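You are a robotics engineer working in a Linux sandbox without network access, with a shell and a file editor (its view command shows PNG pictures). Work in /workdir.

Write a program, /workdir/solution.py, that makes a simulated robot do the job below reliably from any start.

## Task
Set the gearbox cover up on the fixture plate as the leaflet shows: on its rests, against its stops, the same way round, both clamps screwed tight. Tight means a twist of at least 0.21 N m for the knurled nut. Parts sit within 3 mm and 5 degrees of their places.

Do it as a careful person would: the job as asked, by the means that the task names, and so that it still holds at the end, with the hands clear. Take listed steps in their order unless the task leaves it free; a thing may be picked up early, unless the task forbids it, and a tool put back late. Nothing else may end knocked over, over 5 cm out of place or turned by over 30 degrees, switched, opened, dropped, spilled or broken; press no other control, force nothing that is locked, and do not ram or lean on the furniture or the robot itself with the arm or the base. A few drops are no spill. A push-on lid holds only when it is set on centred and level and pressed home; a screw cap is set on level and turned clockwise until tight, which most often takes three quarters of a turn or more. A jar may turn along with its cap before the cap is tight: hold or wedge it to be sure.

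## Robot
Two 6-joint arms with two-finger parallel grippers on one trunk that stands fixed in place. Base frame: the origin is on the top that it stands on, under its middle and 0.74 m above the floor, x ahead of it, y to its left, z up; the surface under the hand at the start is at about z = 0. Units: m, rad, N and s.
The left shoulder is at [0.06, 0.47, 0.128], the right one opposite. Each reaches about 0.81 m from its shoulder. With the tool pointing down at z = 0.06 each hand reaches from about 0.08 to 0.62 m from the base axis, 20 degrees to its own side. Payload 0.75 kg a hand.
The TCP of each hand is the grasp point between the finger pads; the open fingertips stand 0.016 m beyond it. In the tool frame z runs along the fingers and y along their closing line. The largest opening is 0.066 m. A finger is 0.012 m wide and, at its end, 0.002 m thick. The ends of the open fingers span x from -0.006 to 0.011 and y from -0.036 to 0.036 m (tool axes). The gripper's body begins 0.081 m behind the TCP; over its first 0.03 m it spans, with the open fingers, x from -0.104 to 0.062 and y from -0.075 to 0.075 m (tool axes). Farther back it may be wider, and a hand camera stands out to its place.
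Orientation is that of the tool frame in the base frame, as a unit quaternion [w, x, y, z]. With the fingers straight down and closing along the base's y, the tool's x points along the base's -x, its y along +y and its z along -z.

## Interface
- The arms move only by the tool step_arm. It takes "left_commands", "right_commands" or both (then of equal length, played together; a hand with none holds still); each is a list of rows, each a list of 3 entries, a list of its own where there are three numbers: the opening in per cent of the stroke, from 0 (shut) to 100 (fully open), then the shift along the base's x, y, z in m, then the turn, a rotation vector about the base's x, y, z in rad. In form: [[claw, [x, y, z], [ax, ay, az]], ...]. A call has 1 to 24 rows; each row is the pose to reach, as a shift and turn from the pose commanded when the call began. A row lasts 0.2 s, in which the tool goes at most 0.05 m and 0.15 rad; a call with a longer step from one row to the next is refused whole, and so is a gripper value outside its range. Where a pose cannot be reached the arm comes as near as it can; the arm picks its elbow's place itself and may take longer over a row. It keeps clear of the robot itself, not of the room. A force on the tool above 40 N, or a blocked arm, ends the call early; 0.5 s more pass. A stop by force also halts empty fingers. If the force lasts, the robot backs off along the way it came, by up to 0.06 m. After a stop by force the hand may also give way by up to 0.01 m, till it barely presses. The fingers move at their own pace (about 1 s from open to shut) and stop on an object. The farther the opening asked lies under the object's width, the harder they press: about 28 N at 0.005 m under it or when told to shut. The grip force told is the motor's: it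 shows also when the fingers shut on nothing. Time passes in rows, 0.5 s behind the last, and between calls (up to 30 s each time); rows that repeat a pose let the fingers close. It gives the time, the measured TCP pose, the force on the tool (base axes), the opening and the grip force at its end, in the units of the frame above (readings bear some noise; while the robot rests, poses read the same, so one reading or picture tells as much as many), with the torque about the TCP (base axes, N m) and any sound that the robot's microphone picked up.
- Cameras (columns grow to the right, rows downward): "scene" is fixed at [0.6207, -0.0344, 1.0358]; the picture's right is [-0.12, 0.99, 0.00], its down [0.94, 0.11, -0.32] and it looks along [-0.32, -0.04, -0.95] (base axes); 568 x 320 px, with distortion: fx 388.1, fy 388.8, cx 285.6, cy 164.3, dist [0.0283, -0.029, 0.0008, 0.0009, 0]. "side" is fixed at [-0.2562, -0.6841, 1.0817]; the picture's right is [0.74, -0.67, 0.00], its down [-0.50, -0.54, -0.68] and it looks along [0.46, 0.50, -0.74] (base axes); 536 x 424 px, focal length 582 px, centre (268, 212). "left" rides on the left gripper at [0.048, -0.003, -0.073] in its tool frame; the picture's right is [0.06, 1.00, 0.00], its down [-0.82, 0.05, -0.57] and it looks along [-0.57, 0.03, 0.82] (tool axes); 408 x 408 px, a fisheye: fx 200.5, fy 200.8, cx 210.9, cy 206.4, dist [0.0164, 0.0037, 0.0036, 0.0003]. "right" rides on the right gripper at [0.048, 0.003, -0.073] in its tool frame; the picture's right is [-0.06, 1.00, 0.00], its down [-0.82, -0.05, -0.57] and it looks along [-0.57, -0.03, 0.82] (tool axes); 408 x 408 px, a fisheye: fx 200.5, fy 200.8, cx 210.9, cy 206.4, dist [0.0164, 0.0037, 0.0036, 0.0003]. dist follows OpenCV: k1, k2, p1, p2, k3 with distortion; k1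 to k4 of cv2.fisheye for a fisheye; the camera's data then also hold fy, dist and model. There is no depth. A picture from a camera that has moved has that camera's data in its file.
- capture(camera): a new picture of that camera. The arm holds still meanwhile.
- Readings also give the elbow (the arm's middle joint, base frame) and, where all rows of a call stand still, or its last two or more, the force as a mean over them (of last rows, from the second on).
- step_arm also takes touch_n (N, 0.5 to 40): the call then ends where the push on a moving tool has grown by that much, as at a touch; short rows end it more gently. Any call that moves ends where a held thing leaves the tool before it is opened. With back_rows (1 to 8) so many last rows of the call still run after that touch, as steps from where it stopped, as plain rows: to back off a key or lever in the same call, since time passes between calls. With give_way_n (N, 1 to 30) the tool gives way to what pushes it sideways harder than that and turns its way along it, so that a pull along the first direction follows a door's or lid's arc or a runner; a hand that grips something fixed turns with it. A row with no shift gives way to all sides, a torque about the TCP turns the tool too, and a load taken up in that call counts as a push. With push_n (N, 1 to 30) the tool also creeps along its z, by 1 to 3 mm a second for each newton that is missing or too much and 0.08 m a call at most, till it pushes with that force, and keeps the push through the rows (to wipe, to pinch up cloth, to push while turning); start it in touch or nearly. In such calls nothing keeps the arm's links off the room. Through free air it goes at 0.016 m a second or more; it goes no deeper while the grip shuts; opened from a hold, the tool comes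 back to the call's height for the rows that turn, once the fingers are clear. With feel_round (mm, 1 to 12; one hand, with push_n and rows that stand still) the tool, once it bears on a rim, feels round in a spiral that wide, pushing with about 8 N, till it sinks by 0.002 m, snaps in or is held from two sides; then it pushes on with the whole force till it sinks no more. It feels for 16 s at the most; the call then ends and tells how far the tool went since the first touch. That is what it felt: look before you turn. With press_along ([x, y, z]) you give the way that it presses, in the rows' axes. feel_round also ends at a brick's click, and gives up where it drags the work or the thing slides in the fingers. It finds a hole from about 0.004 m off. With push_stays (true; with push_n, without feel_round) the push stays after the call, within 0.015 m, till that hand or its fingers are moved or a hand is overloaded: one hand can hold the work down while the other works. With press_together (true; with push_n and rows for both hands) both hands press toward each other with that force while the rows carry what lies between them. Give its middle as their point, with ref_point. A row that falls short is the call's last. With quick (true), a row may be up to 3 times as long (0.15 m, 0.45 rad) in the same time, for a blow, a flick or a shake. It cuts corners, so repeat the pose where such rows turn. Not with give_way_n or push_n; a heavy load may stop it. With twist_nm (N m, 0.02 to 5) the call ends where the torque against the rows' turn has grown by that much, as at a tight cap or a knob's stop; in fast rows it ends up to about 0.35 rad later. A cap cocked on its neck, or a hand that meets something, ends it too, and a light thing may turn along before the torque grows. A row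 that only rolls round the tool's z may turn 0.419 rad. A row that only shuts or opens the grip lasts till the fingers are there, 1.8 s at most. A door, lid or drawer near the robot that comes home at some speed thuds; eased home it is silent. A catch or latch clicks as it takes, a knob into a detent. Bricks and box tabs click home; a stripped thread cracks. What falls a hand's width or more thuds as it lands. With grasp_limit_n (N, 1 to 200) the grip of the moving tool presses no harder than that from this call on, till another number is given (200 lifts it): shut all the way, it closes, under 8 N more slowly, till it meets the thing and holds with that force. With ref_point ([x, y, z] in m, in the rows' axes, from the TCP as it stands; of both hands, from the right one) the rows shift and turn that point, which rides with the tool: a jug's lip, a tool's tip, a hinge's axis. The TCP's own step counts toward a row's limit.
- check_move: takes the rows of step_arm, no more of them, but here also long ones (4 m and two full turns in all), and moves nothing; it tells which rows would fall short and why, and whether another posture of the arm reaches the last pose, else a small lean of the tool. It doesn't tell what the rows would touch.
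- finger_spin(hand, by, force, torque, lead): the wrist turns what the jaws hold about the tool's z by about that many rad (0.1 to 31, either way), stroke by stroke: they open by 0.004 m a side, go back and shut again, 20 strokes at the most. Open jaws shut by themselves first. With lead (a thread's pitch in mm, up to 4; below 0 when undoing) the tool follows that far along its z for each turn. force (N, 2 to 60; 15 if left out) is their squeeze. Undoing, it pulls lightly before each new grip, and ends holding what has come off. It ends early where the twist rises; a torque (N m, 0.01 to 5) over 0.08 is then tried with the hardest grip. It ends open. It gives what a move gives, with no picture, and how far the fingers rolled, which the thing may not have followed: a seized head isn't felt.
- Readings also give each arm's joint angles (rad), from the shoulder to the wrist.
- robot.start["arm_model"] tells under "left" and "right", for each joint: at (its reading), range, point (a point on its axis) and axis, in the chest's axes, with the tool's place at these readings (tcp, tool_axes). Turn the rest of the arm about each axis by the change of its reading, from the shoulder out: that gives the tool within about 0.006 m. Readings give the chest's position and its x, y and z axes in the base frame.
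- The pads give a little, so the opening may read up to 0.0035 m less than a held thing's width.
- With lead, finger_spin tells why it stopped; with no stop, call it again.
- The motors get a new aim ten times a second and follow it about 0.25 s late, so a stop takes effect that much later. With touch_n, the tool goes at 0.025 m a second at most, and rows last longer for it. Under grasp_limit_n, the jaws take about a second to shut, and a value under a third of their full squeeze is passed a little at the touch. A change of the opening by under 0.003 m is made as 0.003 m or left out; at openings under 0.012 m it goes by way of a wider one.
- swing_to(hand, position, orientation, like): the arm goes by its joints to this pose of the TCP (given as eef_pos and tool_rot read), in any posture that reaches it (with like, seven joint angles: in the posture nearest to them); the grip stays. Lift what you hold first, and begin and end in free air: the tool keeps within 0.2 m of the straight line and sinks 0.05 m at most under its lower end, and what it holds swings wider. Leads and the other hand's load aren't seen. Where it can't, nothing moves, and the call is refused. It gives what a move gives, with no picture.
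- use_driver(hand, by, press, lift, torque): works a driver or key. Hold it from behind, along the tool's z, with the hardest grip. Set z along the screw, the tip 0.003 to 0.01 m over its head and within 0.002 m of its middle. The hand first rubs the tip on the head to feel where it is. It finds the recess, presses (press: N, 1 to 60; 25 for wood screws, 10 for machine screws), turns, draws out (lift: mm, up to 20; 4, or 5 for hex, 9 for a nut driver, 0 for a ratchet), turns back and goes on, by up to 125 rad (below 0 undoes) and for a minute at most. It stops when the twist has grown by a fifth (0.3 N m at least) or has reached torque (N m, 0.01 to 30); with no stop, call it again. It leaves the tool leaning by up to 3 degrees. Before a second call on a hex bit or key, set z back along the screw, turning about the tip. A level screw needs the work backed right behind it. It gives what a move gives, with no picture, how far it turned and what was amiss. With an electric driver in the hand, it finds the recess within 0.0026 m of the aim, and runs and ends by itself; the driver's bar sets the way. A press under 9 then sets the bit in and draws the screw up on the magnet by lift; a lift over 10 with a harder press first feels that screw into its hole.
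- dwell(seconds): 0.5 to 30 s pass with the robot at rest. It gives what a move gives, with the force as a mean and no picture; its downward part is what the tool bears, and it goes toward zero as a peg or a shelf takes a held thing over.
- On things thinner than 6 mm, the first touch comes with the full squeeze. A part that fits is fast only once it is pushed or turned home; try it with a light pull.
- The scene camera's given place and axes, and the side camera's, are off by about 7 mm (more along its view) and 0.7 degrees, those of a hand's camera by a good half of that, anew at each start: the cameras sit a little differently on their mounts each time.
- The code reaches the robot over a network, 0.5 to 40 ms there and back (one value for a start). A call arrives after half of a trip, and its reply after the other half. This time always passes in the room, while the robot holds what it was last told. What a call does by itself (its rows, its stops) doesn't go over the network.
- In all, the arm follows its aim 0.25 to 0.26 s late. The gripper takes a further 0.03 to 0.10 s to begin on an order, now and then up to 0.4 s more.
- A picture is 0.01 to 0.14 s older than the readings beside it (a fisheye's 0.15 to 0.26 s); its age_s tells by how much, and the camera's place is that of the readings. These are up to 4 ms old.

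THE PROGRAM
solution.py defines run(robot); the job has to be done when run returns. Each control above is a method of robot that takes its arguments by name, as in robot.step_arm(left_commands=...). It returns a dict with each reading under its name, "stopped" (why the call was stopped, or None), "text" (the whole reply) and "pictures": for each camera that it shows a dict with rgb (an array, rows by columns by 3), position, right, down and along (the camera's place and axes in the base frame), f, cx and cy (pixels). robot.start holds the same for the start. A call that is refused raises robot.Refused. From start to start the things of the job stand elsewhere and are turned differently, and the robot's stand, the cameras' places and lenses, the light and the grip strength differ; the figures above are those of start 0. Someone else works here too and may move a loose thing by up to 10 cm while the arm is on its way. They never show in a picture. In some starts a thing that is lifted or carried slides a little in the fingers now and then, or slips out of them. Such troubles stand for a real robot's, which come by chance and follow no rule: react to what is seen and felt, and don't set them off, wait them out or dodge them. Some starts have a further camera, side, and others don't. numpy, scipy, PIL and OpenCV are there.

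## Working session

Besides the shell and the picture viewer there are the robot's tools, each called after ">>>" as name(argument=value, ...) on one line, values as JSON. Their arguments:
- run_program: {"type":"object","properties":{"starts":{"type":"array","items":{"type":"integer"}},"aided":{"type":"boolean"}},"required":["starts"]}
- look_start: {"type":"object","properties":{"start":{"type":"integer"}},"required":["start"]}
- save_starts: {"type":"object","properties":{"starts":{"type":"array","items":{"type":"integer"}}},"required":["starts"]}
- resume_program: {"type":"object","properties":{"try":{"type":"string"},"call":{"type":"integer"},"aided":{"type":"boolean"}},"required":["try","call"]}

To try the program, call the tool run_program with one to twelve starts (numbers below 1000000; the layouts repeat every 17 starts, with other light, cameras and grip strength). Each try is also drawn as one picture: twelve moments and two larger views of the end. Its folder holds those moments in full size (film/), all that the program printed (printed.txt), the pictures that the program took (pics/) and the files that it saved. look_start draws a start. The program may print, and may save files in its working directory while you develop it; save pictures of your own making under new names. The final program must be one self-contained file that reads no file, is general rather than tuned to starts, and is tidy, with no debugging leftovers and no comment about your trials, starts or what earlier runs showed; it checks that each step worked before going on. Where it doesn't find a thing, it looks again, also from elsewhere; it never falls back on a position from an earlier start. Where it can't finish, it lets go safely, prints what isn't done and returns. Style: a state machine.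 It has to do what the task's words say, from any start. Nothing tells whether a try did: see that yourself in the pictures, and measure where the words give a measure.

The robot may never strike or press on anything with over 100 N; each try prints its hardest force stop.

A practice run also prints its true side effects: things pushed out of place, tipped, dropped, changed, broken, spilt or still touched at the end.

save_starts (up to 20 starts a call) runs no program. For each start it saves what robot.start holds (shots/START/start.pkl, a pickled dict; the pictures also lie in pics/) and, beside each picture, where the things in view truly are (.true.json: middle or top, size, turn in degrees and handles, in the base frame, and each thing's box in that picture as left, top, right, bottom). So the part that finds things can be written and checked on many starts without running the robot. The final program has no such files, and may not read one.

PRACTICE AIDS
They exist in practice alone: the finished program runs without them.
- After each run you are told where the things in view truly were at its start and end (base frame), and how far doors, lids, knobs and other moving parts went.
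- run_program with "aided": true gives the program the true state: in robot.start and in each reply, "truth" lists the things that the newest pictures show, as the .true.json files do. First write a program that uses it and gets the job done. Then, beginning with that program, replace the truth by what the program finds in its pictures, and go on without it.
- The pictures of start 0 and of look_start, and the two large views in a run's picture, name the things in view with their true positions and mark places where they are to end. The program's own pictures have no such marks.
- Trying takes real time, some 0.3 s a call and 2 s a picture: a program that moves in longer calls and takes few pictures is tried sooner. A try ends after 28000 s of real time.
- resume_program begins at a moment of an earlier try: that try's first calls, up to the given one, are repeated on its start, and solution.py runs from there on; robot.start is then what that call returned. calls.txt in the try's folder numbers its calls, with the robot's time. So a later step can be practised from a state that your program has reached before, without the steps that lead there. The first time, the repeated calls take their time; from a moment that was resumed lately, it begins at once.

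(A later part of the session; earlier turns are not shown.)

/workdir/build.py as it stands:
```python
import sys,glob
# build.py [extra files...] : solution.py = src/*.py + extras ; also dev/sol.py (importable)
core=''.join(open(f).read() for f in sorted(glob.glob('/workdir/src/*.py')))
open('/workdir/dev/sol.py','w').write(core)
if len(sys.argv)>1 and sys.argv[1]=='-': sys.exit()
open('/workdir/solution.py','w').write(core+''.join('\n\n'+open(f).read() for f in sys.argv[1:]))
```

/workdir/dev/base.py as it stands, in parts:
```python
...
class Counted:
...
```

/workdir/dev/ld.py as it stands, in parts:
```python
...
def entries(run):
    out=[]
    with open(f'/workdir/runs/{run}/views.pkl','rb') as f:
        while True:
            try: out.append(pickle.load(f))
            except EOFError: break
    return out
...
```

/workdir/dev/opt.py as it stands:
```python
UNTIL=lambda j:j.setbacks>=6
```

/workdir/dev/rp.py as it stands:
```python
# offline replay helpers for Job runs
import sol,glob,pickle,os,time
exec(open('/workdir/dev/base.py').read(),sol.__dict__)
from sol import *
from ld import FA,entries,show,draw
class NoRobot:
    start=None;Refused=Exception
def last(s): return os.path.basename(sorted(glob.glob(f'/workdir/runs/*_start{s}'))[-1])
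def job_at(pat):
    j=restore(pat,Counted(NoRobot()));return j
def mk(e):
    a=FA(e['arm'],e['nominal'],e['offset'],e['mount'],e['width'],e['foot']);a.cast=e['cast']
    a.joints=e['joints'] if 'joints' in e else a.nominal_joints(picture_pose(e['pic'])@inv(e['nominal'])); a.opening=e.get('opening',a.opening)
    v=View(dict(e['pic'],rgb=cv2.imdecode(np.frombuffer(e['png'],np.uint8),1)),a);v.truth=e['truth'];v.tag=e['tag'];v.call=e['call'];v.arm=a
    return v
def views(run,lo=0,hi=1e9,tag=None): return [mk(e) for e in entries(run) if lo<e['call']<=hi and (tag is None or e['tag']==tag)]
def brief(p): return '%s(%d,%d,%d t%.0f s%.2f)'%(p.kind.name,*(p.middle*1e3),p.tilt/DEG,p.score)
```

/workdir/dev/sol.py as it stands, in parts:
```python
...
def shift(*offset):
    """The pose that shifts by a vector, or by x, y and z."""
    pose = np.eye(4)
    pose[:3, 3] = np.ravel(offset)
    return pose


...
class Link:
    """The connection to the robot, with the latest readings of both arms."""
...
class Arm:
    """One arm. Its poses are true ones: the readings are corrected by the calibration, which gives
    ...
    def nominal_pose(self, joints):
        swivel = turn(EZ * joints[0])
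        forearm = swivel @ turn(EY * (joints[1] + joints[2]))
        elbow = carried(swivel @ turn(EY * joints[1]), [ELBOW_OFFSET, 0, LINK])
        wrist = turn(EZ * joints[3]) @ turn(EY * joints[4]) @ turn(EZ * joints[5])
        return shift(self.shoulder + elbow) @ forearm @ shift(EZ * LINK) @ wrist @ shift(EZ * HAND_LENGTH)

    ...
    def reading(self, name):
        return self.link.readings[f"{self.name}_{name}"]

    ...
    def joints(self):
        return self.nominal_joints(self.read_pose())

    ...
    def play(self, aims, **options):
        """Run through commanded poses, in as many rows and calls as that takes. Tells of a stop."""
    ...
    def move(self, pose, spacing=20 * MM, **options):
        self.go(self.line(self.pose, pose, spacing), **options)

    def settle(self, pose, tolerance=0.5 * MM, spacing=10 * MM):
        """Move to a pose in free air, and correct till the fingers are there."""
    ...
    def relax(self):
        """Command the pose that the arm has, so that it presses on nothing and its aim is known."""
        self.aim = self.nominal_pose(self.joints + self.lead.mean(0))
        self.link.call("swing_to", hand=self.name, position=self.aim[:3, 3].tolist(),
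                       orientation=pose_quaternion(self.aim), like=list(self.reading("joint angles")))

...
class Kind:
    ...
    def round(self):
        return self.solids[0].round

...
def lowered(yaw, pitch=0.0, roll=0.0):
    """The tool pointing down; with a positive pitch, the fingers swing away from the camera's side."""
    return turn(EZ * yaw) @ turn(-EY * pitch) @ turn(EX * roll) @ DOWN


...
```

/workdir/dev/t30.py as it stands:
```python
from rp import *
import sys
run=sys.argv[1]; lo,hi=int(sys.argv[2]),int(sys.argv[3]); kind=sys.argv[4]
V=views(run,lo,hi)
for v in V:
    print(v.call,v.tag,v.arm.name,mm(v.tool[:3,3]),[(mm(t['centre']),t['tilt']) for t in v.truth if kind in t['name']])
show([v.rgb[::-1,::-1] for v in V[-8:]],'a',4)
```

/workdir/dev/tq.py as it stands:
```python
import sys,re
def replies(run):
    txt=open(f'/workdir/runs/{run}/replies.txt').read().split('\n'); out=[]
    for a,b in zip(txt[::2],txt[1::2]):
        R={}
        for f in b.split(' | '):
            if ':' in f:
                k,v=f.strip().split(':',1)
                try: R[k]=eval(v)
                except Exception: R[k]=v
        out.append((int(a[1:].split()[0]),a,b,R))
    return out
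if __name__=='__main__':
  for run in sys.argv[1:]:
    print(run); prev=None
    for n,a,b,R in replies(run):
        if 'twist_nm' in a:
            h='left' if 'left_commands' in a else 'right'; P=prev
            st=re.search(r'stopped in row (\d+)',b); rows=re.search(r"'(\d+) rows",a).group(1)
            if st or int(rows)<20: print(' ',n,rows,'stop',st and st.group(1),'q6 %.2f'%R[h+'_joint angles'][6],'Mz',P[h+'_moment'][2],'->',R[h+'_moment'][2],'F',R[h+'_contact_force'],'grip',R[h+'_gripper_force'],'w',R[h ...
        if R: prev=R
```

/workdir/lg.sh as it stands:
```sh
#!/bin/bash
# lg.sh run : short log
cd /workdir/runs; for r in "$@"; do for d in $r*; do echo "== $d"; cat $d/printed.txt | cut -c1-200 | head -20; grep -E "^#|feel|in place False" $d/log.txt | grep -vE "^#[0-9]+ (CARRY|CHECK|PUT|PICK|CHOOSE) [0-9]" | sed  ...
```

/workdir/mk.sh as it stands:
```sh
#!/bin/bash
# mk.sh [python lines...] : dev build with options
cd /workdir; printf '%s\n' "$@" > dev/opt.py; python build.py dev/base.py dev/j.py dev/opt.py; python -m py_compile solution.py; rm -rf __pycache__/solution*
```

```bash
cd /workdir/dev && python ../build.py - && cat > t35.py <<'E'
from rp import *
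import sys
run=sys.argv[1]; lo,hi=int(sys.argv[2]),int(sys.argv[3]); kind=sys.argv[4]
prev=None
for e in entries(run):
    if lo<e['call']<=hi:
        cur=[([round(x*1e3) for x in t['centre']],t['yaw'],t['tilt']) for t in e['truth'] if any(k in t['name'] for k in kind.split(','))]
        if cur!=prev: print(e['call'],e['tag'],e['arm'][0],cur)
        prev=cur
E
python t35.py 024_start5 360 640 clamp,plate
```

```text
365 CHECK l [([374, -40, 54], -14.0, 0), ([430, -230, 41], -90.0, 0), ([430, -310, 41], -90.0, 0)]
369 INSPECT r [([374, -40, 54], -14.0, 0), ([430, -230, 41], -90.0, 0), ([430, -310, 41], -90.0, 0), ([432, -270, 36], -90.0, 0)]
382 PICK r [([374, -40, 54], -14.0, 0), ([430, -229, 41], -91.0, 1), ([430, -310, 41], -90.0, 0), ([432, -270, 36], -90.0, 0)]
386 PUT r [([374, -40, 54], -14.0, 0), ([316, -66, 98], -14.0, 0), ([430, -310, 41], -90.0, 0)]
398 CHECK r [([374, -40, 54], -14.0, 0), ([317, -66, 55], -14.0, 0), ([430, -310, 41], -90.0, 0)]
400 INSPECT r [([374, -40, 54], -14.0, 0), ([317, -66, 55], -14.0, 0), ([430, -310, 41], -90.0, 0), ([432, -270, 36], -90.0, 0)]
413 PICK r [([374, -40, 54], -14.0, 0), ([317, -66, 55], -14.0, 0), ([430, -311, 41], -90.0, 0), ([432, -270, 36], -90.0, 0)]
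417 PUT r [([374, -40, 54], -14.0, 0), ([317, -66, 55], -14.0, 0), ([415, -89, 100], -14.0, 0), ([432, -270, 36], -90.0, 0)]
429 CHECK r [([374, -40, 54], -14.0, 0), ([317, -66, 55], -14.0, 0), ([413, -91, 55], -14.0, 0), ([432, -270, 36], -90.0, 0)]
449 PUT r [([374, -40, 54], -14.0, 0), ([317, -66, 55], -14.0, 0), ([413, -91, 55], -14.0, 0)]
527 INSPECT r [([374, -40, 54], -14.0, 0), ([317, -66, 55], -14.0, 0), ([413, -91, 55], -14.0, 0), ([432, -271, 36], -90.0, 0)]
552 CHECK r [([374, -40, 54], -14.0, 0), ([317, -66, 55], -14.0, 0), ([413, -91, 55], -14.0, 0)]
555 TIGHTEN r [([374, -40, 54], -14.0, 0), ([317, -66, 55], -14.0, 0), ([413, -91, 55], -14.0, 0), ([432, -271, 36], -90.0, 0)]
634 TIGHTEN r [([374, -41, 54], -14.0, 0), ([317, -67, 55], -14.0, 0), ([413, -90, 55], 0.0, 0)]
636 TIGHTEN r [([374, -41, 54], -14.0, 0), ([317, -67, 55], -14.0, 0), ([413, -90, 55], 0.0, 0), ([432, -271, 36], -90.0, 0)]
```

```bash
cd /workdir/dev && python - <<'E'
from tq import *
for n,a,b,R in replies('024_start5'):
    if 553<=n<=632 and R: print(n,re.sub(r"[{}']|_commands|step_arm|right: ","",a[len(str(n))+2:])[:62],'|',[round(x*1e3,1) for x in R['right_eef_pos']],'q6 %.2f'%R['right_joint angles'][6],'F',R['right_contact_force'],'Mz',R['right_moment'][2],R.get('sound',''))
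E
```

```text
553  right: 22 rows claw 59 to [1.0, 2.1, -38.1, 3.0, -2.8, 142.2] | [415.3, -94.3, 124.9] q6 -2.46 F [1.7, 1.6, 3.0] Mz -0.05 
554  right: 4 rows claw 59 to [0.1, 0.1, -1.3, 0.6, -0.1, 13.5] | [415.2, -94.2, 121.7] q6 -2.70 F [-4.8, -5.1, 0.2] Mz 0.01 
556  right: 2 rows claw 59 to [-0.3, -0.3, 22.0, 1.9, -1.9, -0.0] | [414.7, -93.0, 121.7] q6 -2.70 F [8.3, 9.1, 0.2] Mz -0.02 
557  right: 2 rows claw 59 to [1.0, -1.4, 0.1, 0.1, -0.1, -0.2] | [415.3, -93.2, 123.6] q6 -2.70 F [13.1, 14.5, 1.0] Mz -0.01 
558  right: 2 rows claw 59 to [-1.4, -1.7, -24.7, -2.3, 2.5, -0.1] | [413.4, -96.0, 119.9] q6 -2.70 F [-5.3, -5.3, -0.9] Mz -0.04 
559  right: 2 rows claw 59 to [2.9, 5.1, 5.0, 1.0, -1.3, 0.2] | [415.7, -93.0, 123.0] q6 -2.70 F [-11.4, -11.1, -4.6] Mz 0.07 
560  right: 2 rows claw 59 to [-0.5, -3.7, 19.7, 1.3, -1.4, -0.2] | [416.3, -93.7, 124.1] q6 -2.70 F [13.7, 13.6, 1.7] Mz -0.02 
561  right: 4 rows claw 59 to [-0.4, -0.2, -47.4, -2.0, 2.0, -0.2] | [416.1, -95.8, 97.4] q6 -2.70 F [-2.1, -2.3, 1.3] Mz 0.0 
562  right: 2 rows claw 59 to [-0.4, 3.1, 26.5, 2.1, -1.9, 0.2] | [415.6, -95.5, 99.0] q6 -2.70 F [-0.9, -0.8, -5.4] Mz -0.02 
563  right: 2 rows claw 59 to [0.4, 1.1, 0.0, 0.2, -0.2, 0.0] | [416.0, -94.3, 101.4] q6 -2.70 F [8.6, 8.0, -0.1] Mz 0.01 
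564  right: 2 rows claw 59 to [-0.9, -0.9, -22.8, -2.0, 1.9, 0.0] | [416.3, -93.6, 101.4] q6 -2.70 F [-2.9, -2.9, 1.3] Mz -0.02 
565  right: 2 rows claw 59 to [-2.0, -2.1, -4.2, -0.6, 0.6, 0.0] | [414.9, -94.7, 96.8] q6 -2.70 F [-2.9, -2.9, 0.9] Mz 0.05 
566  right: 3 rows claw 0 to [0.0, 0.0, 0.0, 0.0, 0.0, 0.0] | [414.3, -94.6, 95.7] q6 -2.70 F [4.4, 5.3, 7.2] Mz 0.03 
567  right: 24 rows claw 0 to [0.0, 0.0, 0.0, -16.4, 0.8, -309.2], | [415.0, -95.0, 94.8] q6 2.69 F [3.8, 3.0, 6.7] Mz 0.09 
568  right: 3 rows claw 59 to [0.0, 0.0, 0.0, 0.0, 0.0, 0.0] | [414.0, -95.5, 93.7] q6 2.70 F [2.4, 2.4, 3.0] Mz 0.05 
569  right: 14 rows claw 59 to [0.0, 0.0, 0.0, 16.4, -0.8, 309.0] | [413.0, -96.0, 92.9] q6 -2.69 F [0.4, 0.9, 2.3] Mz 0.0 
570  right: 2 rows claw 59 to [3.0, 2.4, 26.9, 2.4, -2.5, 0.4] | [416.0, -93.8, 97.4] q6 -2.70 F [0.1, -0.1, -5.6] Mz -0.03 
571  right: 2 rows claw 59 to [-2.1, -2.0, -1.4, -0.5, 0.5, 0.0] | [415.7, -94.1, 100.4] q6 -2.71 F [10.5, 11.3, -0.5] Mz -0.04 
572  right: 2 rows claw 59 to [-0.6, -0.7, -24.6, -2.0, 1.9, -0.5] | [414.9, -94.9, 99.3] q6 -2.70 F [1.1, 1.1, 4.0] Mz 0.03 
573  right: 3 rows claw 0 to [0.0, 0.0, 0.0, 0.0, 0.0, 0.0] | [414.7, -94.5, 98.0] q6 -2.70 F [-4.0, -4.4, 1.8] Mz -0.05 
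574  right: 24 rows claw 0 to [0.0, 0.0, 0.0, -15.6, 0.6, -308.9], | [415.0, -95.1, 97.0] q6 2.69 F [-3.2, -2.8, 2.8] Mz 0.07 
575  right: 3 rows claw 59 to [0.0, 0.0, 0.0, 0.0, 0.0, 0.0] | [413.6, -96.0, 94.9] q6 2.69 F [2.9, 2.7, 2.8] Mz 0.05 
576  right: 14 rows claw 59 to [0.0, 0.0, 0.0, 15.6, -0.6, 309.0] | [413.3, -96.1, 94.1] q6 -2.69 F [-5.4, -5.0, 0.8] Mz -0.03 
577  right: 2 rows claw 59 to [1.7, 1.8, 26.0, 2.2, -2.1, 0.3] | [415.0, -94.5, 97.2] q6 -2.71 F [-1.2, -0.2, -6.6] Mz -0.03 
578  right: 2 rows claw 59 to [-0.7, -0.7, -1.2, -0.1, 0.1, -0.0] | [415.3, -94.4, 98.7] q6 -2.71 F [11.9, 11.1, 0.4] Mz -0.01 
579  right: 3 rows claw 0 to [0.0, 0.0, 0.0, 0.0, 0.0, 0.0] | [415.6, -94.0, 99.2] q6 -2.71 F [12.5, 13.4, -0.6] Mz 0.05 
580  right: 24 rows claw 0 to [0.0, 0.0, 0.0, -4.5, 12.1, -309.4], | [415.1, -94.1, 98.6] q6 2.69 F [4.8, 4.8, -4.1] Mz 0.03 
581  right: 3 rows claw 59 to [0.0, 0.0, 0.0, 0.0, 0.0, 0.0] | [415.1, -94.1, 98.5] q6 2.69 F [3.3, 2.4, 0.8] Mz 0.0 
582  right: 14 rows claw 59 to [0.0, 0.0, 0.0, 4.5, -12.1, 309.1] | [413.8, -95.3, 100.1] q6 -2.69 F [2.5, 1.9, -3.6] Mz -0.01 
583  right: 2 rows claw 59 to [1.3, -1.0, -23.1, -1.7, 1.9, -0.1] | [414.5, -95.0, 97.3] q6 -2.70 F [-7.6, -7.1, -0.7] Mz -0.04 
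584  right: 2 rows claw 59 to [1.7, 1.6, 26.6, 2.4, -2.3, -0.1] | [415.3, -93.6, 100.3] q6 -2.70 F [3.2, 3.2, -4.1] Mz -0.04 
585  right: 2 rows claw 59 to [-1.1, -1.5, -25.7, -2.3, 2.2, -0.0] | [415.6, -93.3, 100.7] q6 -2.70 F [-1.3, -0.7, 2.2] Mz -0.01 
586  right: 2 rows claw 59 to [-1.5, -2.8, -4.1, -0.8, 0.4, 0.0] | [414.7, -95.2, 96.7] q6 -2.70 F [0.2, 1.2, 2.8] Mz -0.02 
587  right: 2 rows claw 59 to [1.1, 2.1, 3.4, 0.5, -0.2, -0.0] | [414.2, -95.4, 95.6] q6 -2.70 F [-8.8, -8.0, -2.4] Mz -0.02 
588  right: 3 rows claw 0 to [0.0, 0.0, 0.0, 0.0, 0.0, 0.0] | [413.4, -94.7, 95.5] q6 -2.70 F [-6.0, -5.7, -0.2] Mz 0.01 
589  right: 24 rows claw 0 to [0.0, 0.0, 0.0, -15.4, 2.4, -309.2], | [415.0, -94.6, 95.0] q6 2.69 F [-4.2, -4.9, 0.1] Mz 0.02 
590  right: 3 rows claw 59 to [0.0, 0.0, 0.0, 0.0, 0.0, 0.0] | [414.9, -94.6, 94.9] q6 2.69 F [2.0, 2.4, 1.9] Mz -0.01 
591  right: 14 rows claw 59 to [0.0, 0.0, 0.0, 15.4, -2.4, 309.0] | [415.6, -96.6, 95.6] q6 -2.69 F [-6.0, -6.2, -1.3] Mz -0.03 
592  right: 2 rows claw 59 to [-1.2, 1.9, 23.2, 1.9, -2.1, 0.3] | [415.5, -94.8, 100.8] q6 -2.69 F [10.8, 10.9, 0.2] Mz -0.01 
593  right: 2 rows claw 59 to [-0.6, -0.3, -25.8, -2.0, 1.9, 0.3] | [415.1, -94.0, 96.9] q6 -2.70 F [-5.0, -5.3, -0.2] Mz -0.05 
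594  right: 2 rows claw 59 to [2.9, -1.9, 24.4, 1.9, -1.9, -0.4] | [416.0, -94.8, 98.8] q6 -2.70 F [9.0, 10.9, -0.8] Mz -0.02 
595  right: 2 rows claw 59 to [-2.4, 1.9, -0.1, -0.0, 0.0, 0.3] | [416.0, -94.9, 99.2] q6 -2.70 F [10.6, 9.8, -0.1] Mz 0.0 
596  right: 2 rows claw 59 to [-2.4, -0.7, -23.5, -2.0, 2.3, 0.0] | [414.5, -94.4, 96.8] q6 -2.70 F [-2.6, -2.8, 1.1] Mz -0.01 
597  right: 3 rows claw 0 to [0.0, 0.0, 0.0, 0.0, 0.0, 0.0] | [414.5, -94.3, 96.6] q6 -2.70 F [1.4, 1.0, 3.4] Mz 0.04 
598  right: 24 rows claw 0 to [0.0, 0.0, 0.0, -16.9, 1.3, -309.2], | [414.7, -94.9, 95.6] q6 2.68 F [2.6, 0.7, 5.4] Mz 0.03 
599  right: 3 rows claw 59 to [0.0, 0.0, 0.0, 0.0, 0.0, 0.0] | [413.9, -95.2, 94.5] q6 2.69 F [2.0, 2.8, 1.7] Mz 0.0 
600  right: 14 rows claw 59 to [0.0, 0.0, 0.0, 16.9, -1.3, 308.9] | [412.7, -96.0, 94.0] q6 -2.69 F [-0.2, -0.4, 2.1] Mz -0.02 
601  right: 2 rows claw 59 to [3.8, 2.7, 26.6, 2.4, -2.7, 0.4] | [414.8, -94.4, 98.2] q6 -2.71 F [3.0, 1.9, -4.4] Mz -0.06 
602  right: 3 rows claw 0 to [0.0, 0.0, 0.0, 0.0, 0.0, 0.0] | [415.3, -94.0, 98.6] q6 -2.71 F [4.3, 4.1, 0.3] Mz 0.0 
603  right: 24 rows claw 0 to [0.0, 0.0, 0.0, -2.4, 14.4, -309.4], | [414.9, -94.1, 98.0] q6 2.69 F [-3.2, -2.4, -9.3] Mz 0.04 
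604  right: 3 rows claw 59 to [0.0, 0.0, 0.0, 0.0, 0.0, 0.0] | [414.9, -94.2, 97.9] q6 2.69 F [2.8, 1.0, 1.2] Mz 0.03 
605  right: 14 rows claw 59 to [0.0, 0.0, 0.0, 2.4, -14.4, 309.1] | [415.7, -93.3, 101.7] q6 -2.70 F [4.2, 4.1, -1.8] Mz 0.03 
606  right: 2 rows claw 59 to [1.1, -3.1, -21.8, -2.0, 1.9, -0.3] | [416.5, -95.2, 99.6] q6 -2.70 F [-11.0, -11.4, -2.4] Mz -0.02 
607  right: 2 rows claw 59 to [-2.9, 0.8, 18.0, 1.4, -1.4, 0.3] | [416.3, -95.4, 99.1] q6 -2.70 F [12.0, 10.8, -0.4] Mz 0.0 
608  right: 2 rows claw 59 to [-0.7, 0.6, -0.2, 0.0, -0.0, 0.1] | [415.3, -94.9, 99.1] q6 -2.70 F [12.2, 12.6, 0.9] Mz 0.03 
609  right: 3 rows claw 0 to [0.0, 0.0, 0.0, 0.0, 0.0, 0.0] | [414.8, -94.4, 98.9] q6 -2.71 F [11.4, 12.4, -0.8] Mz 0.07 
610  right: 24 rows claw 0 to [0.0, 0.0, 0.0, -5.2, 11.5, -309.1], | [414.6, -94.4, 98.2] q6 2.68 F [1.9, 2.2, 1.9] Mz -0.02 
611 swing_to hand: right, position: [0.4151338597371311, -0.092936 | [414.6, -94.4, 98.2] q6 2.68 F [0.4, -1.5, 0.0] Mz -0.01 
612  right: 3 rows claw 59 to [0.0, 0.0, 0.0, 0.0, 0.0, 0.0] | [414.1, -94.0, 97.2] q6 2.68 F [6.9, 8.7, 2.0] Mz 0.01 
613  right: 14 rows claw 59 to [0.0, 0.0, 0.0, 7.4, -8.4, 308.0] | [414.6, -94.6, 97.1] q6 -2.69 F [7.3, 7.9, 2.0] Mz -0.02 
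614  right: 2 rows claw 59 to [1.7, -0.5, -8.5, -0.7, 1.1, -0.1] | [414.8, -94.1, 97.9] q6 -2.70 F [-11.0, -11.3, -1.7] Mz 0.0 
615  right: 3 rows claw 0 to [0.0, 0.0, 0.0, 0.0, 0.0, 0.0] | [415.0, -94.2, 97.9] q6 -2.71 F [-8.4, -8.1, -0.5] Mz 0.02 
616  right: 3 rows claw 0 to [0.0, 0.0, 0.0, -0.2, 0.1, -4.8] | [415.1, -94.2, 97.9] q6 -2.64 F [-9.2, -9.6, -0.5] Mz 0.21 
617  right: 3 rows claw 0 to [0.0, 0.0, 0.0, -0.2, 0.1, -4.6] | [415.5, -94.1, 97.8] q6 -2.57 F [-9.8, -10.4, -0.7] Mz 0.32 
618  right: 3 rows claw 0 to [0.0, 0.0, 0.0, -0.2, 0.1, -4.6] | [416.5, -94.2, 97.8] q6 -2.48 F [4.5, 5.5, 7.4] Mz 0.26 
619  right: 3 rows claw 0 to [0.0, 0.0, 0.0, -0.2, 0.1, -4.6] | [417.0, -94.3, 97.8] q6 -2.40 F [-4.0, -4.7, 0.6] Mz 0.3 
620  right: 3 rows claw 0 to [0.0, 0.0, 0.0, -0.2, 0.1, -4.6] | [417.4, -94.5, 97.9] q6 -2.33 F [-3.6, -4.0, -0.3] Mz 0.29 
621  right: 3 rows claw 0 to [0.0, 0.0, 0.0, -0.2, 0.1, -4.6] | [418.3, -95.1, 97.7] q6 -2.23 F [-1.3, -2.3, 0.6] Mz 0.14 
622  right: 3 rows claw 59 to [0.0, 0.0, 0.0, 0.0, 0.0, 0.0] | [417.8, -95.3, 97.6] q6 -2.23 F [-2.7, -2.8, 0.1] Mz 0.01 
623  right: 2 rows claw 59 to [0.0, 0.0, 0.0, 1.2, -0.4, 27.5] | [416.7, -94.4, 97.6] q6 -2.69 F [-2.2, -3.2, 0.4] Mz -0.02 
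624  right: 2 rows claw 59 to [-3.1, -0.3, 18.1, 1.1, -1.3, 0.5] | [413.6, -95.2, 97.2] q6 -2.70 F [12.6, 13.9, 1.2] Mz -0.05 
625  right: 2 rows claw 59 to [4.7, 1.5, 4.2, 1.0, -0.6, -0.4] | [414.3, -94.0, 98.6] q6 -2.70 F [2.2, 3.5, -3.4] Mz -0.03 
626  right: 2 rows claw 59 to [0.0, -1.7, -20.9, -2.0, 1.7, -0.0] | [414.9, -94.3, 99.1] q6 -2.70 F [-3.2, -2.8, 0.5] Mz -0.06 
627  right: 3 rows claw 0 to [0.0, 0.0, 0.0, 0.0, 0.0, 0.0] | [415.2, -94.6, 99.0] q6 -2.70 F [-3.1, -2.1, 3.0] Mz -0.05 
628  right: 3 rows claw 0 to [0.0, 0.0, 0.0, -0.2, 0.1, -4.8] | [415.2, -94.4, 99.1] q6 -2.64 F [-5.3, -5.5, 0.7] Mz 0.24 
629  right: 3 rows claw 0 to [0.0, 0.0, 0.0, -0.2, 0.1, -4.6] | [415.8, -94.2, 99.2] q6 -2.56 F [-4.7, -3.8, 1.0] Mz 0.34 
630  right: 3 rows claw 0 to [0.0, 0.0, 0.0, -0.2, 0.1, -4.6] | [416.0, -94.2, 99.2] q6 -2.49 F [-8.2, -7.8, -1.0] Mz 0.32 
631  right: 3 rows claw 59 to [0.0, 0.0, 0.0, 0.0, 0.0, 0.0] | [416.1, -94.2, 98.9] q6 -2.46 F [2.0, 2.5, 3.6] Mz 0.02 
632  right: 7 rows claw 59 to [-0.6, -0.6, 58.3, 1.9, -1.8, 0.3] | [417.1, -95.1, 135.5] q6 -2.46 F [-0.4, -0.2, -5.8] Mz -0.01 
```

```bash
cd /workdir/runs/024_start5 && ls . film | head -80 | tr '\n' ' '
```

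```text
.: calls.txt cp_0000_CALIBRATE.pkl cp_0052_SURVEY.pkl cp_0076_CHOOSE.pkl cp_0076_INSPECT.pkl cp_0084_PICK.pkl cp_0093_CARRY.pkl cp_0093_PUT.pkl cp_0106_CHECK.pkl cp_0108_CHOOSE.pkl cp_0108_INSPECT.pkl cp_0115_PICK.pkl cp_0123_CARRY.pkl cp_0123_PUT.pkl cp_0136_CHECK.pkl cp_0138_CHOOSE.pkl cp_0138_PICK.pkl cp_0154_CARRY.pkl cp_0154_PUT.pkl cp_0169_CHECK.pkl cp_0171_CHOOSE.pkl cp_0171_INSPECT.pkl cp_0180_PICK.pkl cp_0191_CARRY.pkl cp_0191_PUT.pkl cp_0207_CHECK.pkl cp_0209_CHOOSE.pkl cp_0209_INSPECT.pkl cp_0216_PICK.pkl cp_0225_CARRY.pkl cp_0225_PUT.pkl cp_0240_CHECK.pkl cp_0242_CHOOSE.pkl cp_0242_INSPECT.pkl cp_0248_PICK.pkl cp_0257_CARRY.pkl cp_0257_PUT.pkl cp_0270_CHECK.pkl cp_0272_CHOOSE.pkl cp_0272_INSPECT.pkl cp_0279_PICK.pkl cp_0292_CARRY.pkl cp_0292_HAND_OVER.pkl cp_0309_CARRY.pkl cp_0309_PUT.pkl cp_0322_CHECK.pkl cp_0324_CHOOSE.pkl cp_0324_INSPECT.pkl cp_0333_PICK.pkl cp_0344_CARRY.pkl cp_0344_PUT.pkl cp_0363_CHECK.pkl cp_0365_CHOOSE.pkl cp_0365_INSPECT.pkl cp_0374_PICK.pkl cp_0383_CARRY.pkl cp_0383_PUT.pkl cp_0396_CHECK.pkl cp_0398_CHOOSE.pkl cp_0398_INSPECT.pkl cp_0404_PICK.pkl cp_0414_CARRY.pkl cp_0414_PUT.pkl cp_0427_CHECK.pkl cp_0429_CHOOSE.pkl cp_0429_INSPECT.pkl cp_0435_PICK.pkl cp_0446_CARRY.pkl cp_0446_PUT.pkl cp_0459_CHECK.pkl cp_0461_CHOOSE.pkl cp_0461_TIGHTEN.pkl cp_0525_CHOOSE.pkl cp_0525_INSPECT.pkl cp_0531_PICK.pkl cp_0541_CARRY.pkl cp_0541_PUT.pkl cp_0550_CHECK.pkl cp_0552_CHOOSE.pkl 
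```

```bash
cd /workdir && W=150 ./lg.sh 024_start6 | tail -32; grep -n "" runs/024_start6/log.txt | sed -n '/clamp at B3/,$p' | cut -c1-170 | head -75
```

```text
    #133+2 feel_round 
    #162+2 feel_round 
#170 INSPECT t=434 rest at D5 <- rest(376,163,19 t89 s0.57) L105>R0 site 2.8 err[2.1, 0.3, -0.1] t89/90
#191 HAND_OVER t=492 
#220 INSPECT t=544 stop at D2 <- stop(429,246,39 t0 s0.91) L8>L8 site 0.3 err[3.1, 0.0, 1.3] t0/0
#254 INSPECT t=610 stop at E3 <- stop(357,235,22 t89 s0.73) L105>R8 site 2.9 err[3.2, 1.0, 1.4] t89/90
#273 HAND_OVER t=674 
#302 INSPECT t=720 stop at E7 <- stop(364,76,21 t90 s0.72) None err[1.6, 1.2, 1.0] t90/90
#327 LAY_DOWN SETBACK t=769 
#332 INSPECT t=785 stop at E7 <- stop(258,95,21 t92 s0.72) L105>R8 site 3.2 err[1.6, 2.4, 0.8] t92/90
#347 HAND_OVER t=849 
#380 INSPECT t=899 cover <- cover(476,145,21 t0 s0.75) L0>L0 stage[237.1, 72.7, 21.0] 2.6 err[2.3, -0.7, 0.6] t0/0
#441 INSPECT t=1003 clamp at B3 <- clamp(440,-274,58 t0 s0.80) R0>R0 site 0.3 err[-0.6, 0.3, 0.4] t0/0
    #469+2 feel_round 
#460 PUT SETBACK t=1042 
#472 RECOVER t=1054 
#477 PUT SETBACK t=1076 
#488 RECOVER t=1088 
    #508 in place False 0.10 [0.2, 0.8, 0.0] tilt 0.0 yaw 0.1
    #512 in place False 0.06 [0.9, -0.2, 0.0] tilt 0.1 yaw 0.2
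#506 CHECK SETBACK t=1119 
#512 RECOVER t=1125 
#515 SURVEY t=1208 clamp(442,-354,58 t0 s0.67) clamp(403,-500,37 t0 s0.42) nut(364,-339,22 t0 s0.68) nut(332,-276,22 t0 s0.57)
#548 INSPECT t=1244 clamp at B3 <- clamp(442,-354,58 t0 s0.82) R0>R0 site 0.3 err[-0.8, 0.4, 0.4] t0/0
#575 INSPECT t=1299 clamp at B7 <- clamp(326,-444,16 t180 s0.50) R180>L0 stage[238.0, 11.0, 50.0] 4.8 err[-1.6, -364.5, -22.0] t180/0
#582 INSPECT t=1319 clamp at B7 <- clamp(349,-518,38 t0 s0.47) R0>R0 site 0.3 err[19.8, -438.7, -34.0] t0/0
#588 INSPECT SETBACK t=1333 clamp at B7 <- clamp(421,-456,37 t0 s0.62) R0>R0 site 1.1 err[94.3, -378.1, -34.0] t0/0
#594 RECOVER t=1344 
#596 SURVEY t=1407 clamp(466,-520,37 t0 s0.53) nut(364,-339,22 t0 s0.58) nut(332,-275,22 t0 s0.58)
#625 INSPECT t=1444 clamp at B7 <- clamp(466,-520,37 t0 s0.53) R0>R0 site 1.1 err[137.6, -443.2, -34.0] t0/0
#634 INSPECT t=1461 clamp at B7 <- clamp(396,-558,37 t0 s0.50) R0>R0 site 0.3 err[65.8, -480.3, -34.0] t0/0
#640 INSPECT SETBACK t=1480 clamp at B7 <- clamp(437,-463,37 t0 s0.52) R0>R0 site 1.1 err[109.3, -385.3, -34.0] t0/0
228:#441 CHOOSE 0s cpu t=988 clamp at B3 <- clamp(440,-274,58 t0 s0.69) R0>R0 site 0.3
229:#441 INSPECT 4s cpu t=1003 clamp at B3 <- clamp(440,-274,58 t0 s0.80) R0>R0 site 0.3 err[-0.6, 0.3, 0.4] t0/0
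230:    #450+1 grip right 32 -> 31.6 
231:    #451+2 settle [0.3, 0.2, 0.4, 0.1, -0.2, 0.0]
232:    #453+4 settle [-0.5, -0.3, 0.6, -0.1, -0.2, -0.0]
233:    #457+1 grip right 0 -> 16.8 
234:    #459 in hand [-6.5, 0.3, 9.0] change [-0.5, 0.3, -0.0, 0.0, -0.0, -0.0] err[-0.2, 1.1, 0.4] t0/0
235:#448 PICK 0s cpu t=1022 
236:#460 CARRY 0s cpu t=1022 clamp at B3 <- clamp(440,-274,58 t0 s0.80) R0>R0 site 0.4
237:    #461+1 settle [0.9, -0.1, 1.8, 0.1, 0.1, -0.4]
238:    #463 in hand [-6.4, 0.3, 9.0] change [0.1, -0.1, -0.1, 0.0, 0.0, -0.0] err[-0.9, 0.3, 0.3] t0/0
239:    #463 plate [0.1, 0.4, 0.1]
240:    #463+5 settle [-1.1, -0.6, 0.0, -0.1, -0.1, 0.2]
241:    #468+1 lower aim 14 at [1.9, 1.8, 22.7, 0.8, -0.7, -0.1] F [4.1, 5.2, 17.3]
242:    #469+2 feel_round 
243:    #471+1 lower aim -5 at [0.8, 1.6, 12.6, 1.1, -1.0, 0.2] F [-2.3, -4.7, 20.7]
244:#460 PUT SETBACK 0s cpu t=1042 
245:    #477 plate [1.1, -0.6, -0.2]
246:#472 RECOVER 0s cpu t=1054 
247:#477 CARRY 0s cpu t=1054 clamp at B3 <- clamp(440,-274,58 t0 s0.80) R0>R0 site 0.4
248:    #479+1 settle [0.5, -0.8, 0.2, -0.0, -0.0, 0.0]
249:    #481 in hand [-6.4, 0.3, 8.9] change [0.0, 0.1, -0.0, -0.0, -0.0, 0.0] err[-1.4, -2.1, -10.2] t0/21
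250:    #481 plate [-0.4, 0.8, 0.1]
251:    #481+5 settle [-1.0, -0.4, -1.3, -0.0, 0.1, 0.3]
252:    #486+1 lower aim 14 at [1.0, 1.7, 16.0, 0.2, -0.3, -0.2] F [0.5, 1.5, 4.2]
253:    #487+1 lower aim -5 at [0.8, 2.7, 7.1, 0.8, -0.8, 0.0] F [0.0, -0.7, 20.5]
254:#477 PUT SETBACK 0s cpu t=1076 
255:    #493 plate [0.0, 0.0, -0.2]
256:#488 RECOVER 0s cpu t=1088 
257:#493 CARRY 1s cpu t=1088 clamp at B3 <- clamp(440,-274,58 t0 s0.80) R0>R0 stage[238.3, -9.0, 50.0] 2.3
258:    #495+1 settle [-0.8, 0.8, 1.3, 0.1, 0.1, 0.1]
259:    #497 in hand [-6.4, 0.3, 8.9] change [-0.0, 0.0, -0.0, -0.0, -0.0, 0.0] err[-1.1, 0.8, -15.3] t0/20
260:    #497+5 settle [-1.3, 0.1, 0.0, -0.1, 0.1, 0.1]
261:    #502+1 lower aim -5 at [-0.8, 0.6, -5.6, -0.2, 0.0, 0.1] F [1.1, 1.7, 3.6]
262:    #504+1 grip right 32 -> 32.5 
263:#493 PUT 0s cpu t=1111 
264:    #506+1 grip right 66 -> 66.1 
265:    #508 in place False 0.10 [0.2, 0.8, 0.0] tilt 0.0 yaw 0.1
266:    #512 in place False 0.06 [0.9, -0.2, 0.0] tilt 0.1 yaw 0.2
267:#506 CHECK SETBACK 0s cpu t=1119 
268:    #515 plate [-0.2, -0.5, 0.2]
269:#512 RECOVER 0s cpu t=1125 
270:#515 SURVEY 15s cpu t=1208 clamp(442,-354,58 t0 s0.67) clamp(403,-500,37 t0 s0.42) nut(364,-339,22 t0 s0.68) nut(332,-276,22 t0 s0.57)
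271:#548 CHOOSE 1s cpu t=1208 clamp at B3 <- clamp(442,-354,58 t0 s0.67) R0>R0 site 0.3
272:#548 INSPECT 7s cpu t=1244 clamp at B3 <- clamp(442,-354,58 t0 s0.82) R0>R0 site 0.3 err[-0.8, 0.4, 0.4] t0/0
273:    #558+1 grip right 32 -> 31.9 
274:    #559+1 settle [0.5, 0.3, 0.1, 0.0, 0.1, 0.1]
275:    #560+1 settle [0.0, 0.3, 0.0, 0.1, -0.1, 0.1]
276:    #561+1 grip right 0 -> 16.8 
277:    #563 in hand [-7.0, 0.4, 9.0] change [0.0, 0.4, 0.0, 0.0, 0.0, -0.0] err[-1.0, 0.5, 0.4] t0/0
278:#556 PICK 0s cpu t=1261 
279:#564 CARRY 0s cpu t=1261 clamp at B3 <- clamp(442,-354,58 t0 s0.82) R0>R0 site 0.5
280:    #565+1 settle [-0.6, -0.3, 2.3, 0.3, -0.3, -0.1]
281:    #567 in hand [-7.0, 0.3, 9.0] change [0.0, -0.0, -0.0, 0.0, 0.0, -0.0] err[0.1, 0.3, -0.4] t0/1
282:    #567 plate [0.0, 0.4, -0.1]
283:    #567+1 settle [0.2, -0.1, 0.3, 0.0, -0.0, 0.0]
284:    #568+1 lower aim 14 at [-1.0, 0.6, 14.7, 0.0, -0.2, -0.0] F [2.2, 1.5, 4.5]
285:    #569+1 lower aim -5 at [0.3, 0.5, 0.2, -0.0, -0.1, -0.0] F [1.9, 1.5, 17.0]
286:    #571+1 grip right 32 -> 31.9 
287:#564 PUT 0s cpu t=1276 
288:    #573+1 grip right 66 -> 65.8 
289:    #575 plate [-0.1, -0.5, -0.1]
290:    #575 in place True 0.80 [-0.8, 0.8, 0.2] tilt 0.1 yaw 0.0
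291:#573 CHECK 0s cpu t=1278 
292:#575 CHOOSE 2s cpu t=1278 clamp at B7 <- clamp(326,-444,16 t180 s0.50) R180>L0 stage[238.0, 11.0, 50.0] 4.8
293:#575 INSPECT 8s cpu t=1299 clamp at B7 <- clamp(326,-444,16 t180 s0.50) R180>L0 stage[238.0, 11.0, 50.0] 4.8 err[-1.6, -364.5, -22.0] t180/0
294:#582 CHOOSE 0s cpu t=1299 clamp at B7 <- clamp(349,-518,38 t0 s0.47) R0>R0 site 0.3
295:#582 INSPECT 3s cpu t=1319 clamp at B7 <- clamp(349,-518,38 t0 s0.47) R0>R0 site 0.3 err[19.8, -438.7, -34.0] t0/0
296:#588 CHOOSE 0s cpu t=1319 clamp at B7 <- clamp(421,-456,37 t0 s0.62) R0>R0 site 1.1
297:#588 INSPECT SETBACK 6s cpu t=1333 clamp at B7 <- clamp(421,-456,37 t0 s0.62) R0>R0 site 1.1 err[94.3, -378.1, -34.0] t0/0
298:    #596 plate [-0.2, 0.1, 0.0]
299:#594 RECOVER 0s cpu t=1344 
300:#596 SURVEY 15s cpu t=1407 clamp(466,-520,37 t0 s0.53) nut(364,-339,22 t0 s0.58) nut(332,-275,22 t0 s0.58)
301:#625 CHOOSE 0s cpu t=1407 clamp at B7 <- clamp(466,-520,37 t0 s0.53) R0>R0 site 1.1
302:#625 INSPECT 7s cpu t=1444 clamp at B7 <- clamp(466,-520,37 t0 s0.53) R0>R0 site 1.1 err[137.6, -443.2, -34.0] t0/0
```

```bash
cd /workdir/dev && python - <<'E'
from tq import *
for n,a,b,R in replies('024_start6'):
    if 461<=n<=489 and R: print(n,re.sub(r"[{}']|_commands|step_arm|right: ","",a[len(str(n))+2:])[:70],'|',[round(x*1e3,1) for x in R['right_eef_pos']],R['right_joint angles'],'F',R['right_contact_force'],R.get('sound',''))
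E
python t30.py 024_start6 455 515 clamp | cut -c1-200
```

```text
461  right: 14 rows claw 0 to [-112.5, 182.2, 22.1, 1.7, 0.8, 68.5] | [314.2, -107.2, 129.1] [0.934, 0.374, 0.0, 1.391, 0.059, 1.459, -0.271] F [-8.4, -10.8, -2.6] 
462  right: 2 rows claw 0 to [-0.4, 0.6, 0.0, -0.0, 0.3, -0.0] | [314.1, -105.3, 129.0] [0.935, 0.379, 0.0, 1.384, 0.059, 1.463, -0.271] F [-7.5, -11.0, -2.8] 
464  right: 3 rows claw 0 to [-0.5, -3.4, -18.8, -0.5, 0.4, -0.4] | [314.0, -105.9, 115.2] [0.932, 0.389, 0.0, 1.414, 0.066, 1.426, -0.278] F [1.3, 2.1, 4.5] 
465  right: 2 rows claw 0 to [1.0, 3.8, 26.8, 2.5, -2.1, -0.3] | [313.9, -104.3, 118.4] [0.937, 0.387, 0.0, 1.405, 0.059, 1.429, -0.264] F [0.6, 0.1, -7.4] 
466  right: 2 rows claw 0 to [-0.3, -3.3, -25.3, -2.4, 1.8, 0.4] | [315.0, -105.8, 116.0] [0.934, 0.387, 0.0, 1.414, 0.059, 1.422, -0.274] F [2.3, 3.3, 3.6] 
467  right: 2 rows claw 0 to [1.9, 2.6, 4.8, 0.5, -0.3, -0.0] | [315.1, -105.7, 115.9] [0.932, 0.391, 0.0, 1.41, 0.061, 1.428, -0.276] F [-4.5, -6.4, -1.2] 
468  right: 2 rows claw 0 to [-0.6, 1.0, 20.1, 2.2, -1.6, -0.3] | [316.1, -104.3, 117.7] [0.932, 0.391, 0.0, 1.403, 0.065, 1.429, -0.271] F [1.0, 1.0, -5.9] 
469  right: 11 rows claw 0 to [-2.4, -1.7, -40.8, -2.5, 1.9, -0.1] | [317.0, -103.1, 108.1] [0.932, 0.393, 0.0, 1.433, 0.061, 1.379, -0.271] F [4.1, 5.2, 17.3] 
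470  right: 3 rows claw 0 to [0.0, 0.0, 0.0, 0.0, 0.0, 0.0], push_n: 7, fe | [315.0, -103.7, 100.6] [0.935, 0.398, 0.0, 1.45, 0.061, 1.361, -0.271] F [3.4, 4.6, 4.7] 
471 swing_to hand: right, position: [0.3168248945884442, -0.10067852895187 | [315.0, -103.7, 100.6] [0.935, 0.398, 0.0, 1.45, 0.061, 1.361, -0.271] F [-3.0, -2.7, -2.4] 
472  right: 12 rows claw 0 to [-1.1, -1.3, -31.8, -1.9, 1.4, -0.2] | [315.9, -102.1, 97.9] [0.937, 0.398, 0.0, 1.459, 0.059, 1.34, -0.271] F [-2.3, -4.7, 20.7] 
473 swing_to hand: right, position: [0.31777812227811153, -0.0989955337779 | [316.1, -102.2, 97.6] [0.937, 0.398, 0.0, 1.459, 0.059, 1.34, -0.272] F [-0.9, -2.9, -3.1] 
474  right: 6 rows claw 0 to [0.6, -0.8, 41.8, 1.3, -0.9, 0.2] | [316.9, -101.8, 130.2] [0.935, 0.372, 0.0, 1.389, 0.059, 1.433, -0.271] F [-0.3, -0.3, -6.3] 
475  right: 21 rows claw 0 to [-93.8, -269.3, 57.2, -2.3, 2.4, -39.6] | [226.8, -368.3, 208.3] [0.489, -0.508, 0.0, 2.117, 0.058, 1.587, -0.019] F [6.3, 4.3, 3.4] 
476  left: 24 rows claw 100 to [101.5, -354.1, -60.6, -10.1, -10.4, -30.2] | [226.0, -368.8, 207.6] [0.487, -0.51, 0.0, 2.121, 0.059, 1.587, -0.019] F [5.2, 4.1, 1.0] 
478  left: 23 rows claw 100 to [-101.7, 353.7, 58.1, 10.4, 10.5, 30.2] | [225.3, -368.9, 207.7] [0.487, -0.511, 0.0, 2.122, 0.059, 1.588, -0.019] F [2.8, 2.6, -0.1] 
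479  right: 21 rows claw 0 to [93.0, 267.2, -75.5, 0.1, 1.1, 39.6] | [314.6, -105.6, 130.1] [0.934, 0.382, 0.0, 1.375, 0.059, 1.473, -0.265] F [-6.8, -9.7, -1.6] 
480  right: 2 rows claw 0 to [0.6, -0.4, 17.4, 2.0, -1.4, -0.1] | [315.6, -104.7, 130.5] [0.934, 0.382, 0.0, 1.374, 0.061, 1.47, -0.265] F [-0.3, 0.3, -4.7] 
482  right: 3 rows claw 0 to [-1.4, -2.0, -34.0, -2.4, 1.8, -0.1] | [315.1, -104.6, 118.7] [0.935, 0.386, 0.0, 1.408, 0.059, 1.426, -0.265] F [1.4, 0.9, 3.1] 
483  right: 2 rows claw 0 to [1.6, 2.7, 2.8, 0.4, -0.3, 0.2] | [315.4, -104.6, 116.4] [0.934, 0.393, 0.0, 1.403, 0.063, 1.429, -0.276] F [-7.8, -9.7, -2.7] 
484  right: 2 rows claw 0 to [-0.0, -0.1, 18.4, 1.8, -1.4, -0.4] | [315.9, -104.3, 116.8] [0.932, 0.393, 0.0, 1.403, 0.065, 1.428, -0.274] F [2.6, 2.3, -4.9] 
485  right: 2 rows claw 0 to [-2.0, -2.4, -2.8, -0.5, 0.3, 0.1] | [316.1, -105.7, 117.2] [0.932, 0.393, 0.0, 1.401, 0.059, 1.433, -0.265] F [2.2, 2.2, -4.2] 
486  right: 2 rows claw 0 to [1.6, 2.9, 3.5, 0.6, -0.4, 0.0] | [316.8, -104.3, 118.9] [0.932, 0.391, 0.0, 1.396, 0.059, 1.433, -0.265] F [-0.1, -1.7, -5.9] 
487  right: 11 rows claw 0 to [-1.6, -1.4, -39.6, -2.3, 1.7, 0.1] | [316.8, -102.8, 101.6] [0.935, 0.407, 0.0, 1.431, 0.059, 1.379, -0.265] F [0.5, 1.5, 4.2] 
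488  right: 12 rows claw 0 to [1.4, 1.8, -19.0, -0.0, -0.0, -0.2] | [317.7, -100.1, 92.5] [0.937, 0.415, 0.0, 1.45, 0.059, 1.337, -0.267] F [0.0, -0.7, 20.5] 
489 swing_to hand: right, position: [0.3194558955290724, -0.09755012147954 | [317.8, -100.2, 92.3] [0.937, 0.415, 0.0, 1.45, 0.058, 1.337, -0.267] F [-3.4, -4.2, -5.3] 
459 PICK right [434.6, -274.1, 67.4] [([430.0, -280.0, 41.0], 0), ([430.0, -360.0, 41.0], 0), ([432.0, -320.0, 36.0], 0)]
463 PUT right [316.9, -86.7, 124.3] [([313.0, -84.0, 98.0], 0), ([430.0, -360.0, 41.0], 0)]
477 RECOVER left [340.1, 7.1, 140.7] [([236.0, -358.0, 191.0], 23), ([430.0, -360.0, 41.0], 0), ([432.0, -320.0, 36.0], 0)]
481 PUT right [318.4, -86.1, 125.8] [([315.0, -81.0, 110.0], 21), ([430.0, -360.0, 41.0], 0)]
493 RECOVER left [341.4, 8.0, 142.4] [([234.0, -359.0, 195.0], 22), ([430.0, -360.0, 41.0], 0), ([432.0, -320.0, 36.0], 0)]
497 PUT right [239.4, -16.3, 75.6] [([235.0, -12.0, 65.0], 20), ([430.0, -360.0, 41.0], 0)]
508 CHECK right [237.2, -14.5, 81.8] [([242.0, 3.0, 18.0], 36), ([430.0, -360.0, 41.0], 0)]
510 CHECK right [238.0, -25.1, 103.6] [([242.0, 3.0, 18.0], 36), ([430.0, -360.0, 41.0], 0)]
512 CHECK right [254.4, -5.1, 104.6] [([242.0, 3.0, 18.0], 36), ([430.0, -360.0, 41.0], 0)]
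515 RECOVER right [336.3, -81.1, 160.7] [([242.0, 3.0, 18.0], 36), ([430.0, -360.0, 41.0], 0)]
```

View /workdir/v/a.png

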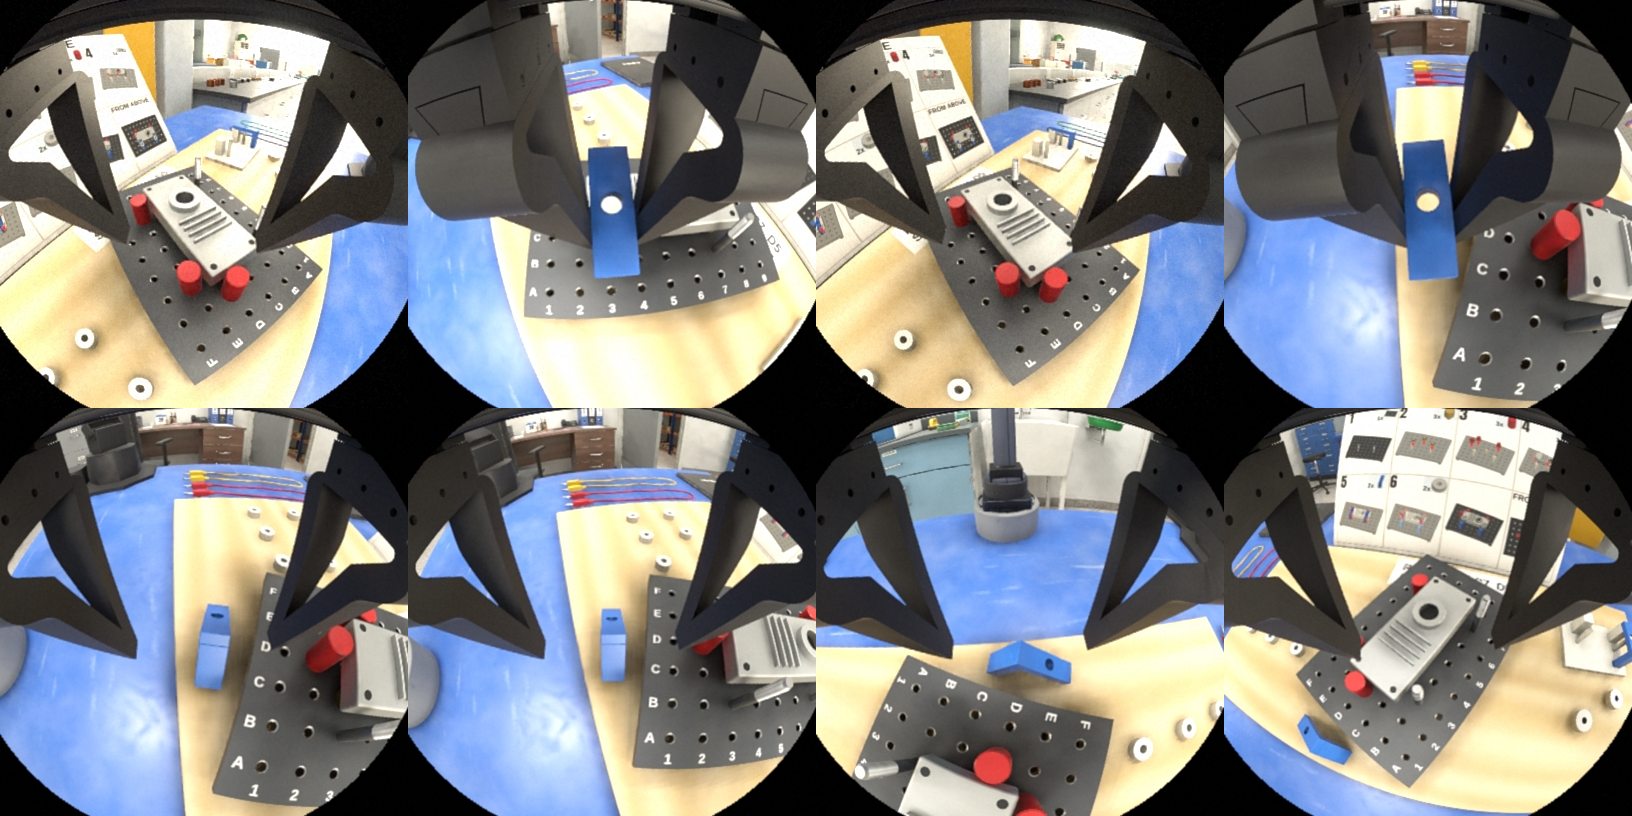

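```bash
cd /workdir && cat > dev/e5.py <<'E'
def run(robot):
    robot=Counted(robot); link=Link(robot); arm=Arm(link,'right'); arm.relax()
    P=shift(.33,-.1,.16)@lowered(0.3); arm.move(P); arm.settle(P)
    data=[]
    def cmd(q,tag,rows=1):
        arm.play([arm.nominal_pose(q)]*rows)
        data.append((tag,q.copy(),arm.joints.copy(),link.readings['clock'],np.array(arm.reading('contact_force'))))
    q0=arm.joints.copy(); mid=q0+arm.lead.mean(0)
    for k in range(6): cmd(mid,'hold',3)
    amp=np.array([10,26,16,12,12,12])*1e-3
    # all joints together: staircase
    for s in np.r_[np.linspace(0,1,14),np.linspace(1,-1,27),np.linspace(-1,1,27),np.linspace(1,0,5)]: cmd(mid+s*amp,'stair')
    # jump to the band's edge and hold
    for s in (1,-1,1):
        cmd(mid+s*amp*2,'far',2)
        for k in range(5): cmd(mid+s*amp*2,'edge',3)
        m=arm.joints+arm.lead.mean(0)
        for k in range(5): cmd(m,'centre',3)
    pickle.dump(data,open('servo.pkl','wb'))
E
./mk.sh "exec(open('/workdir/dev/e5.py').read())"
```

```text
(no output)
```

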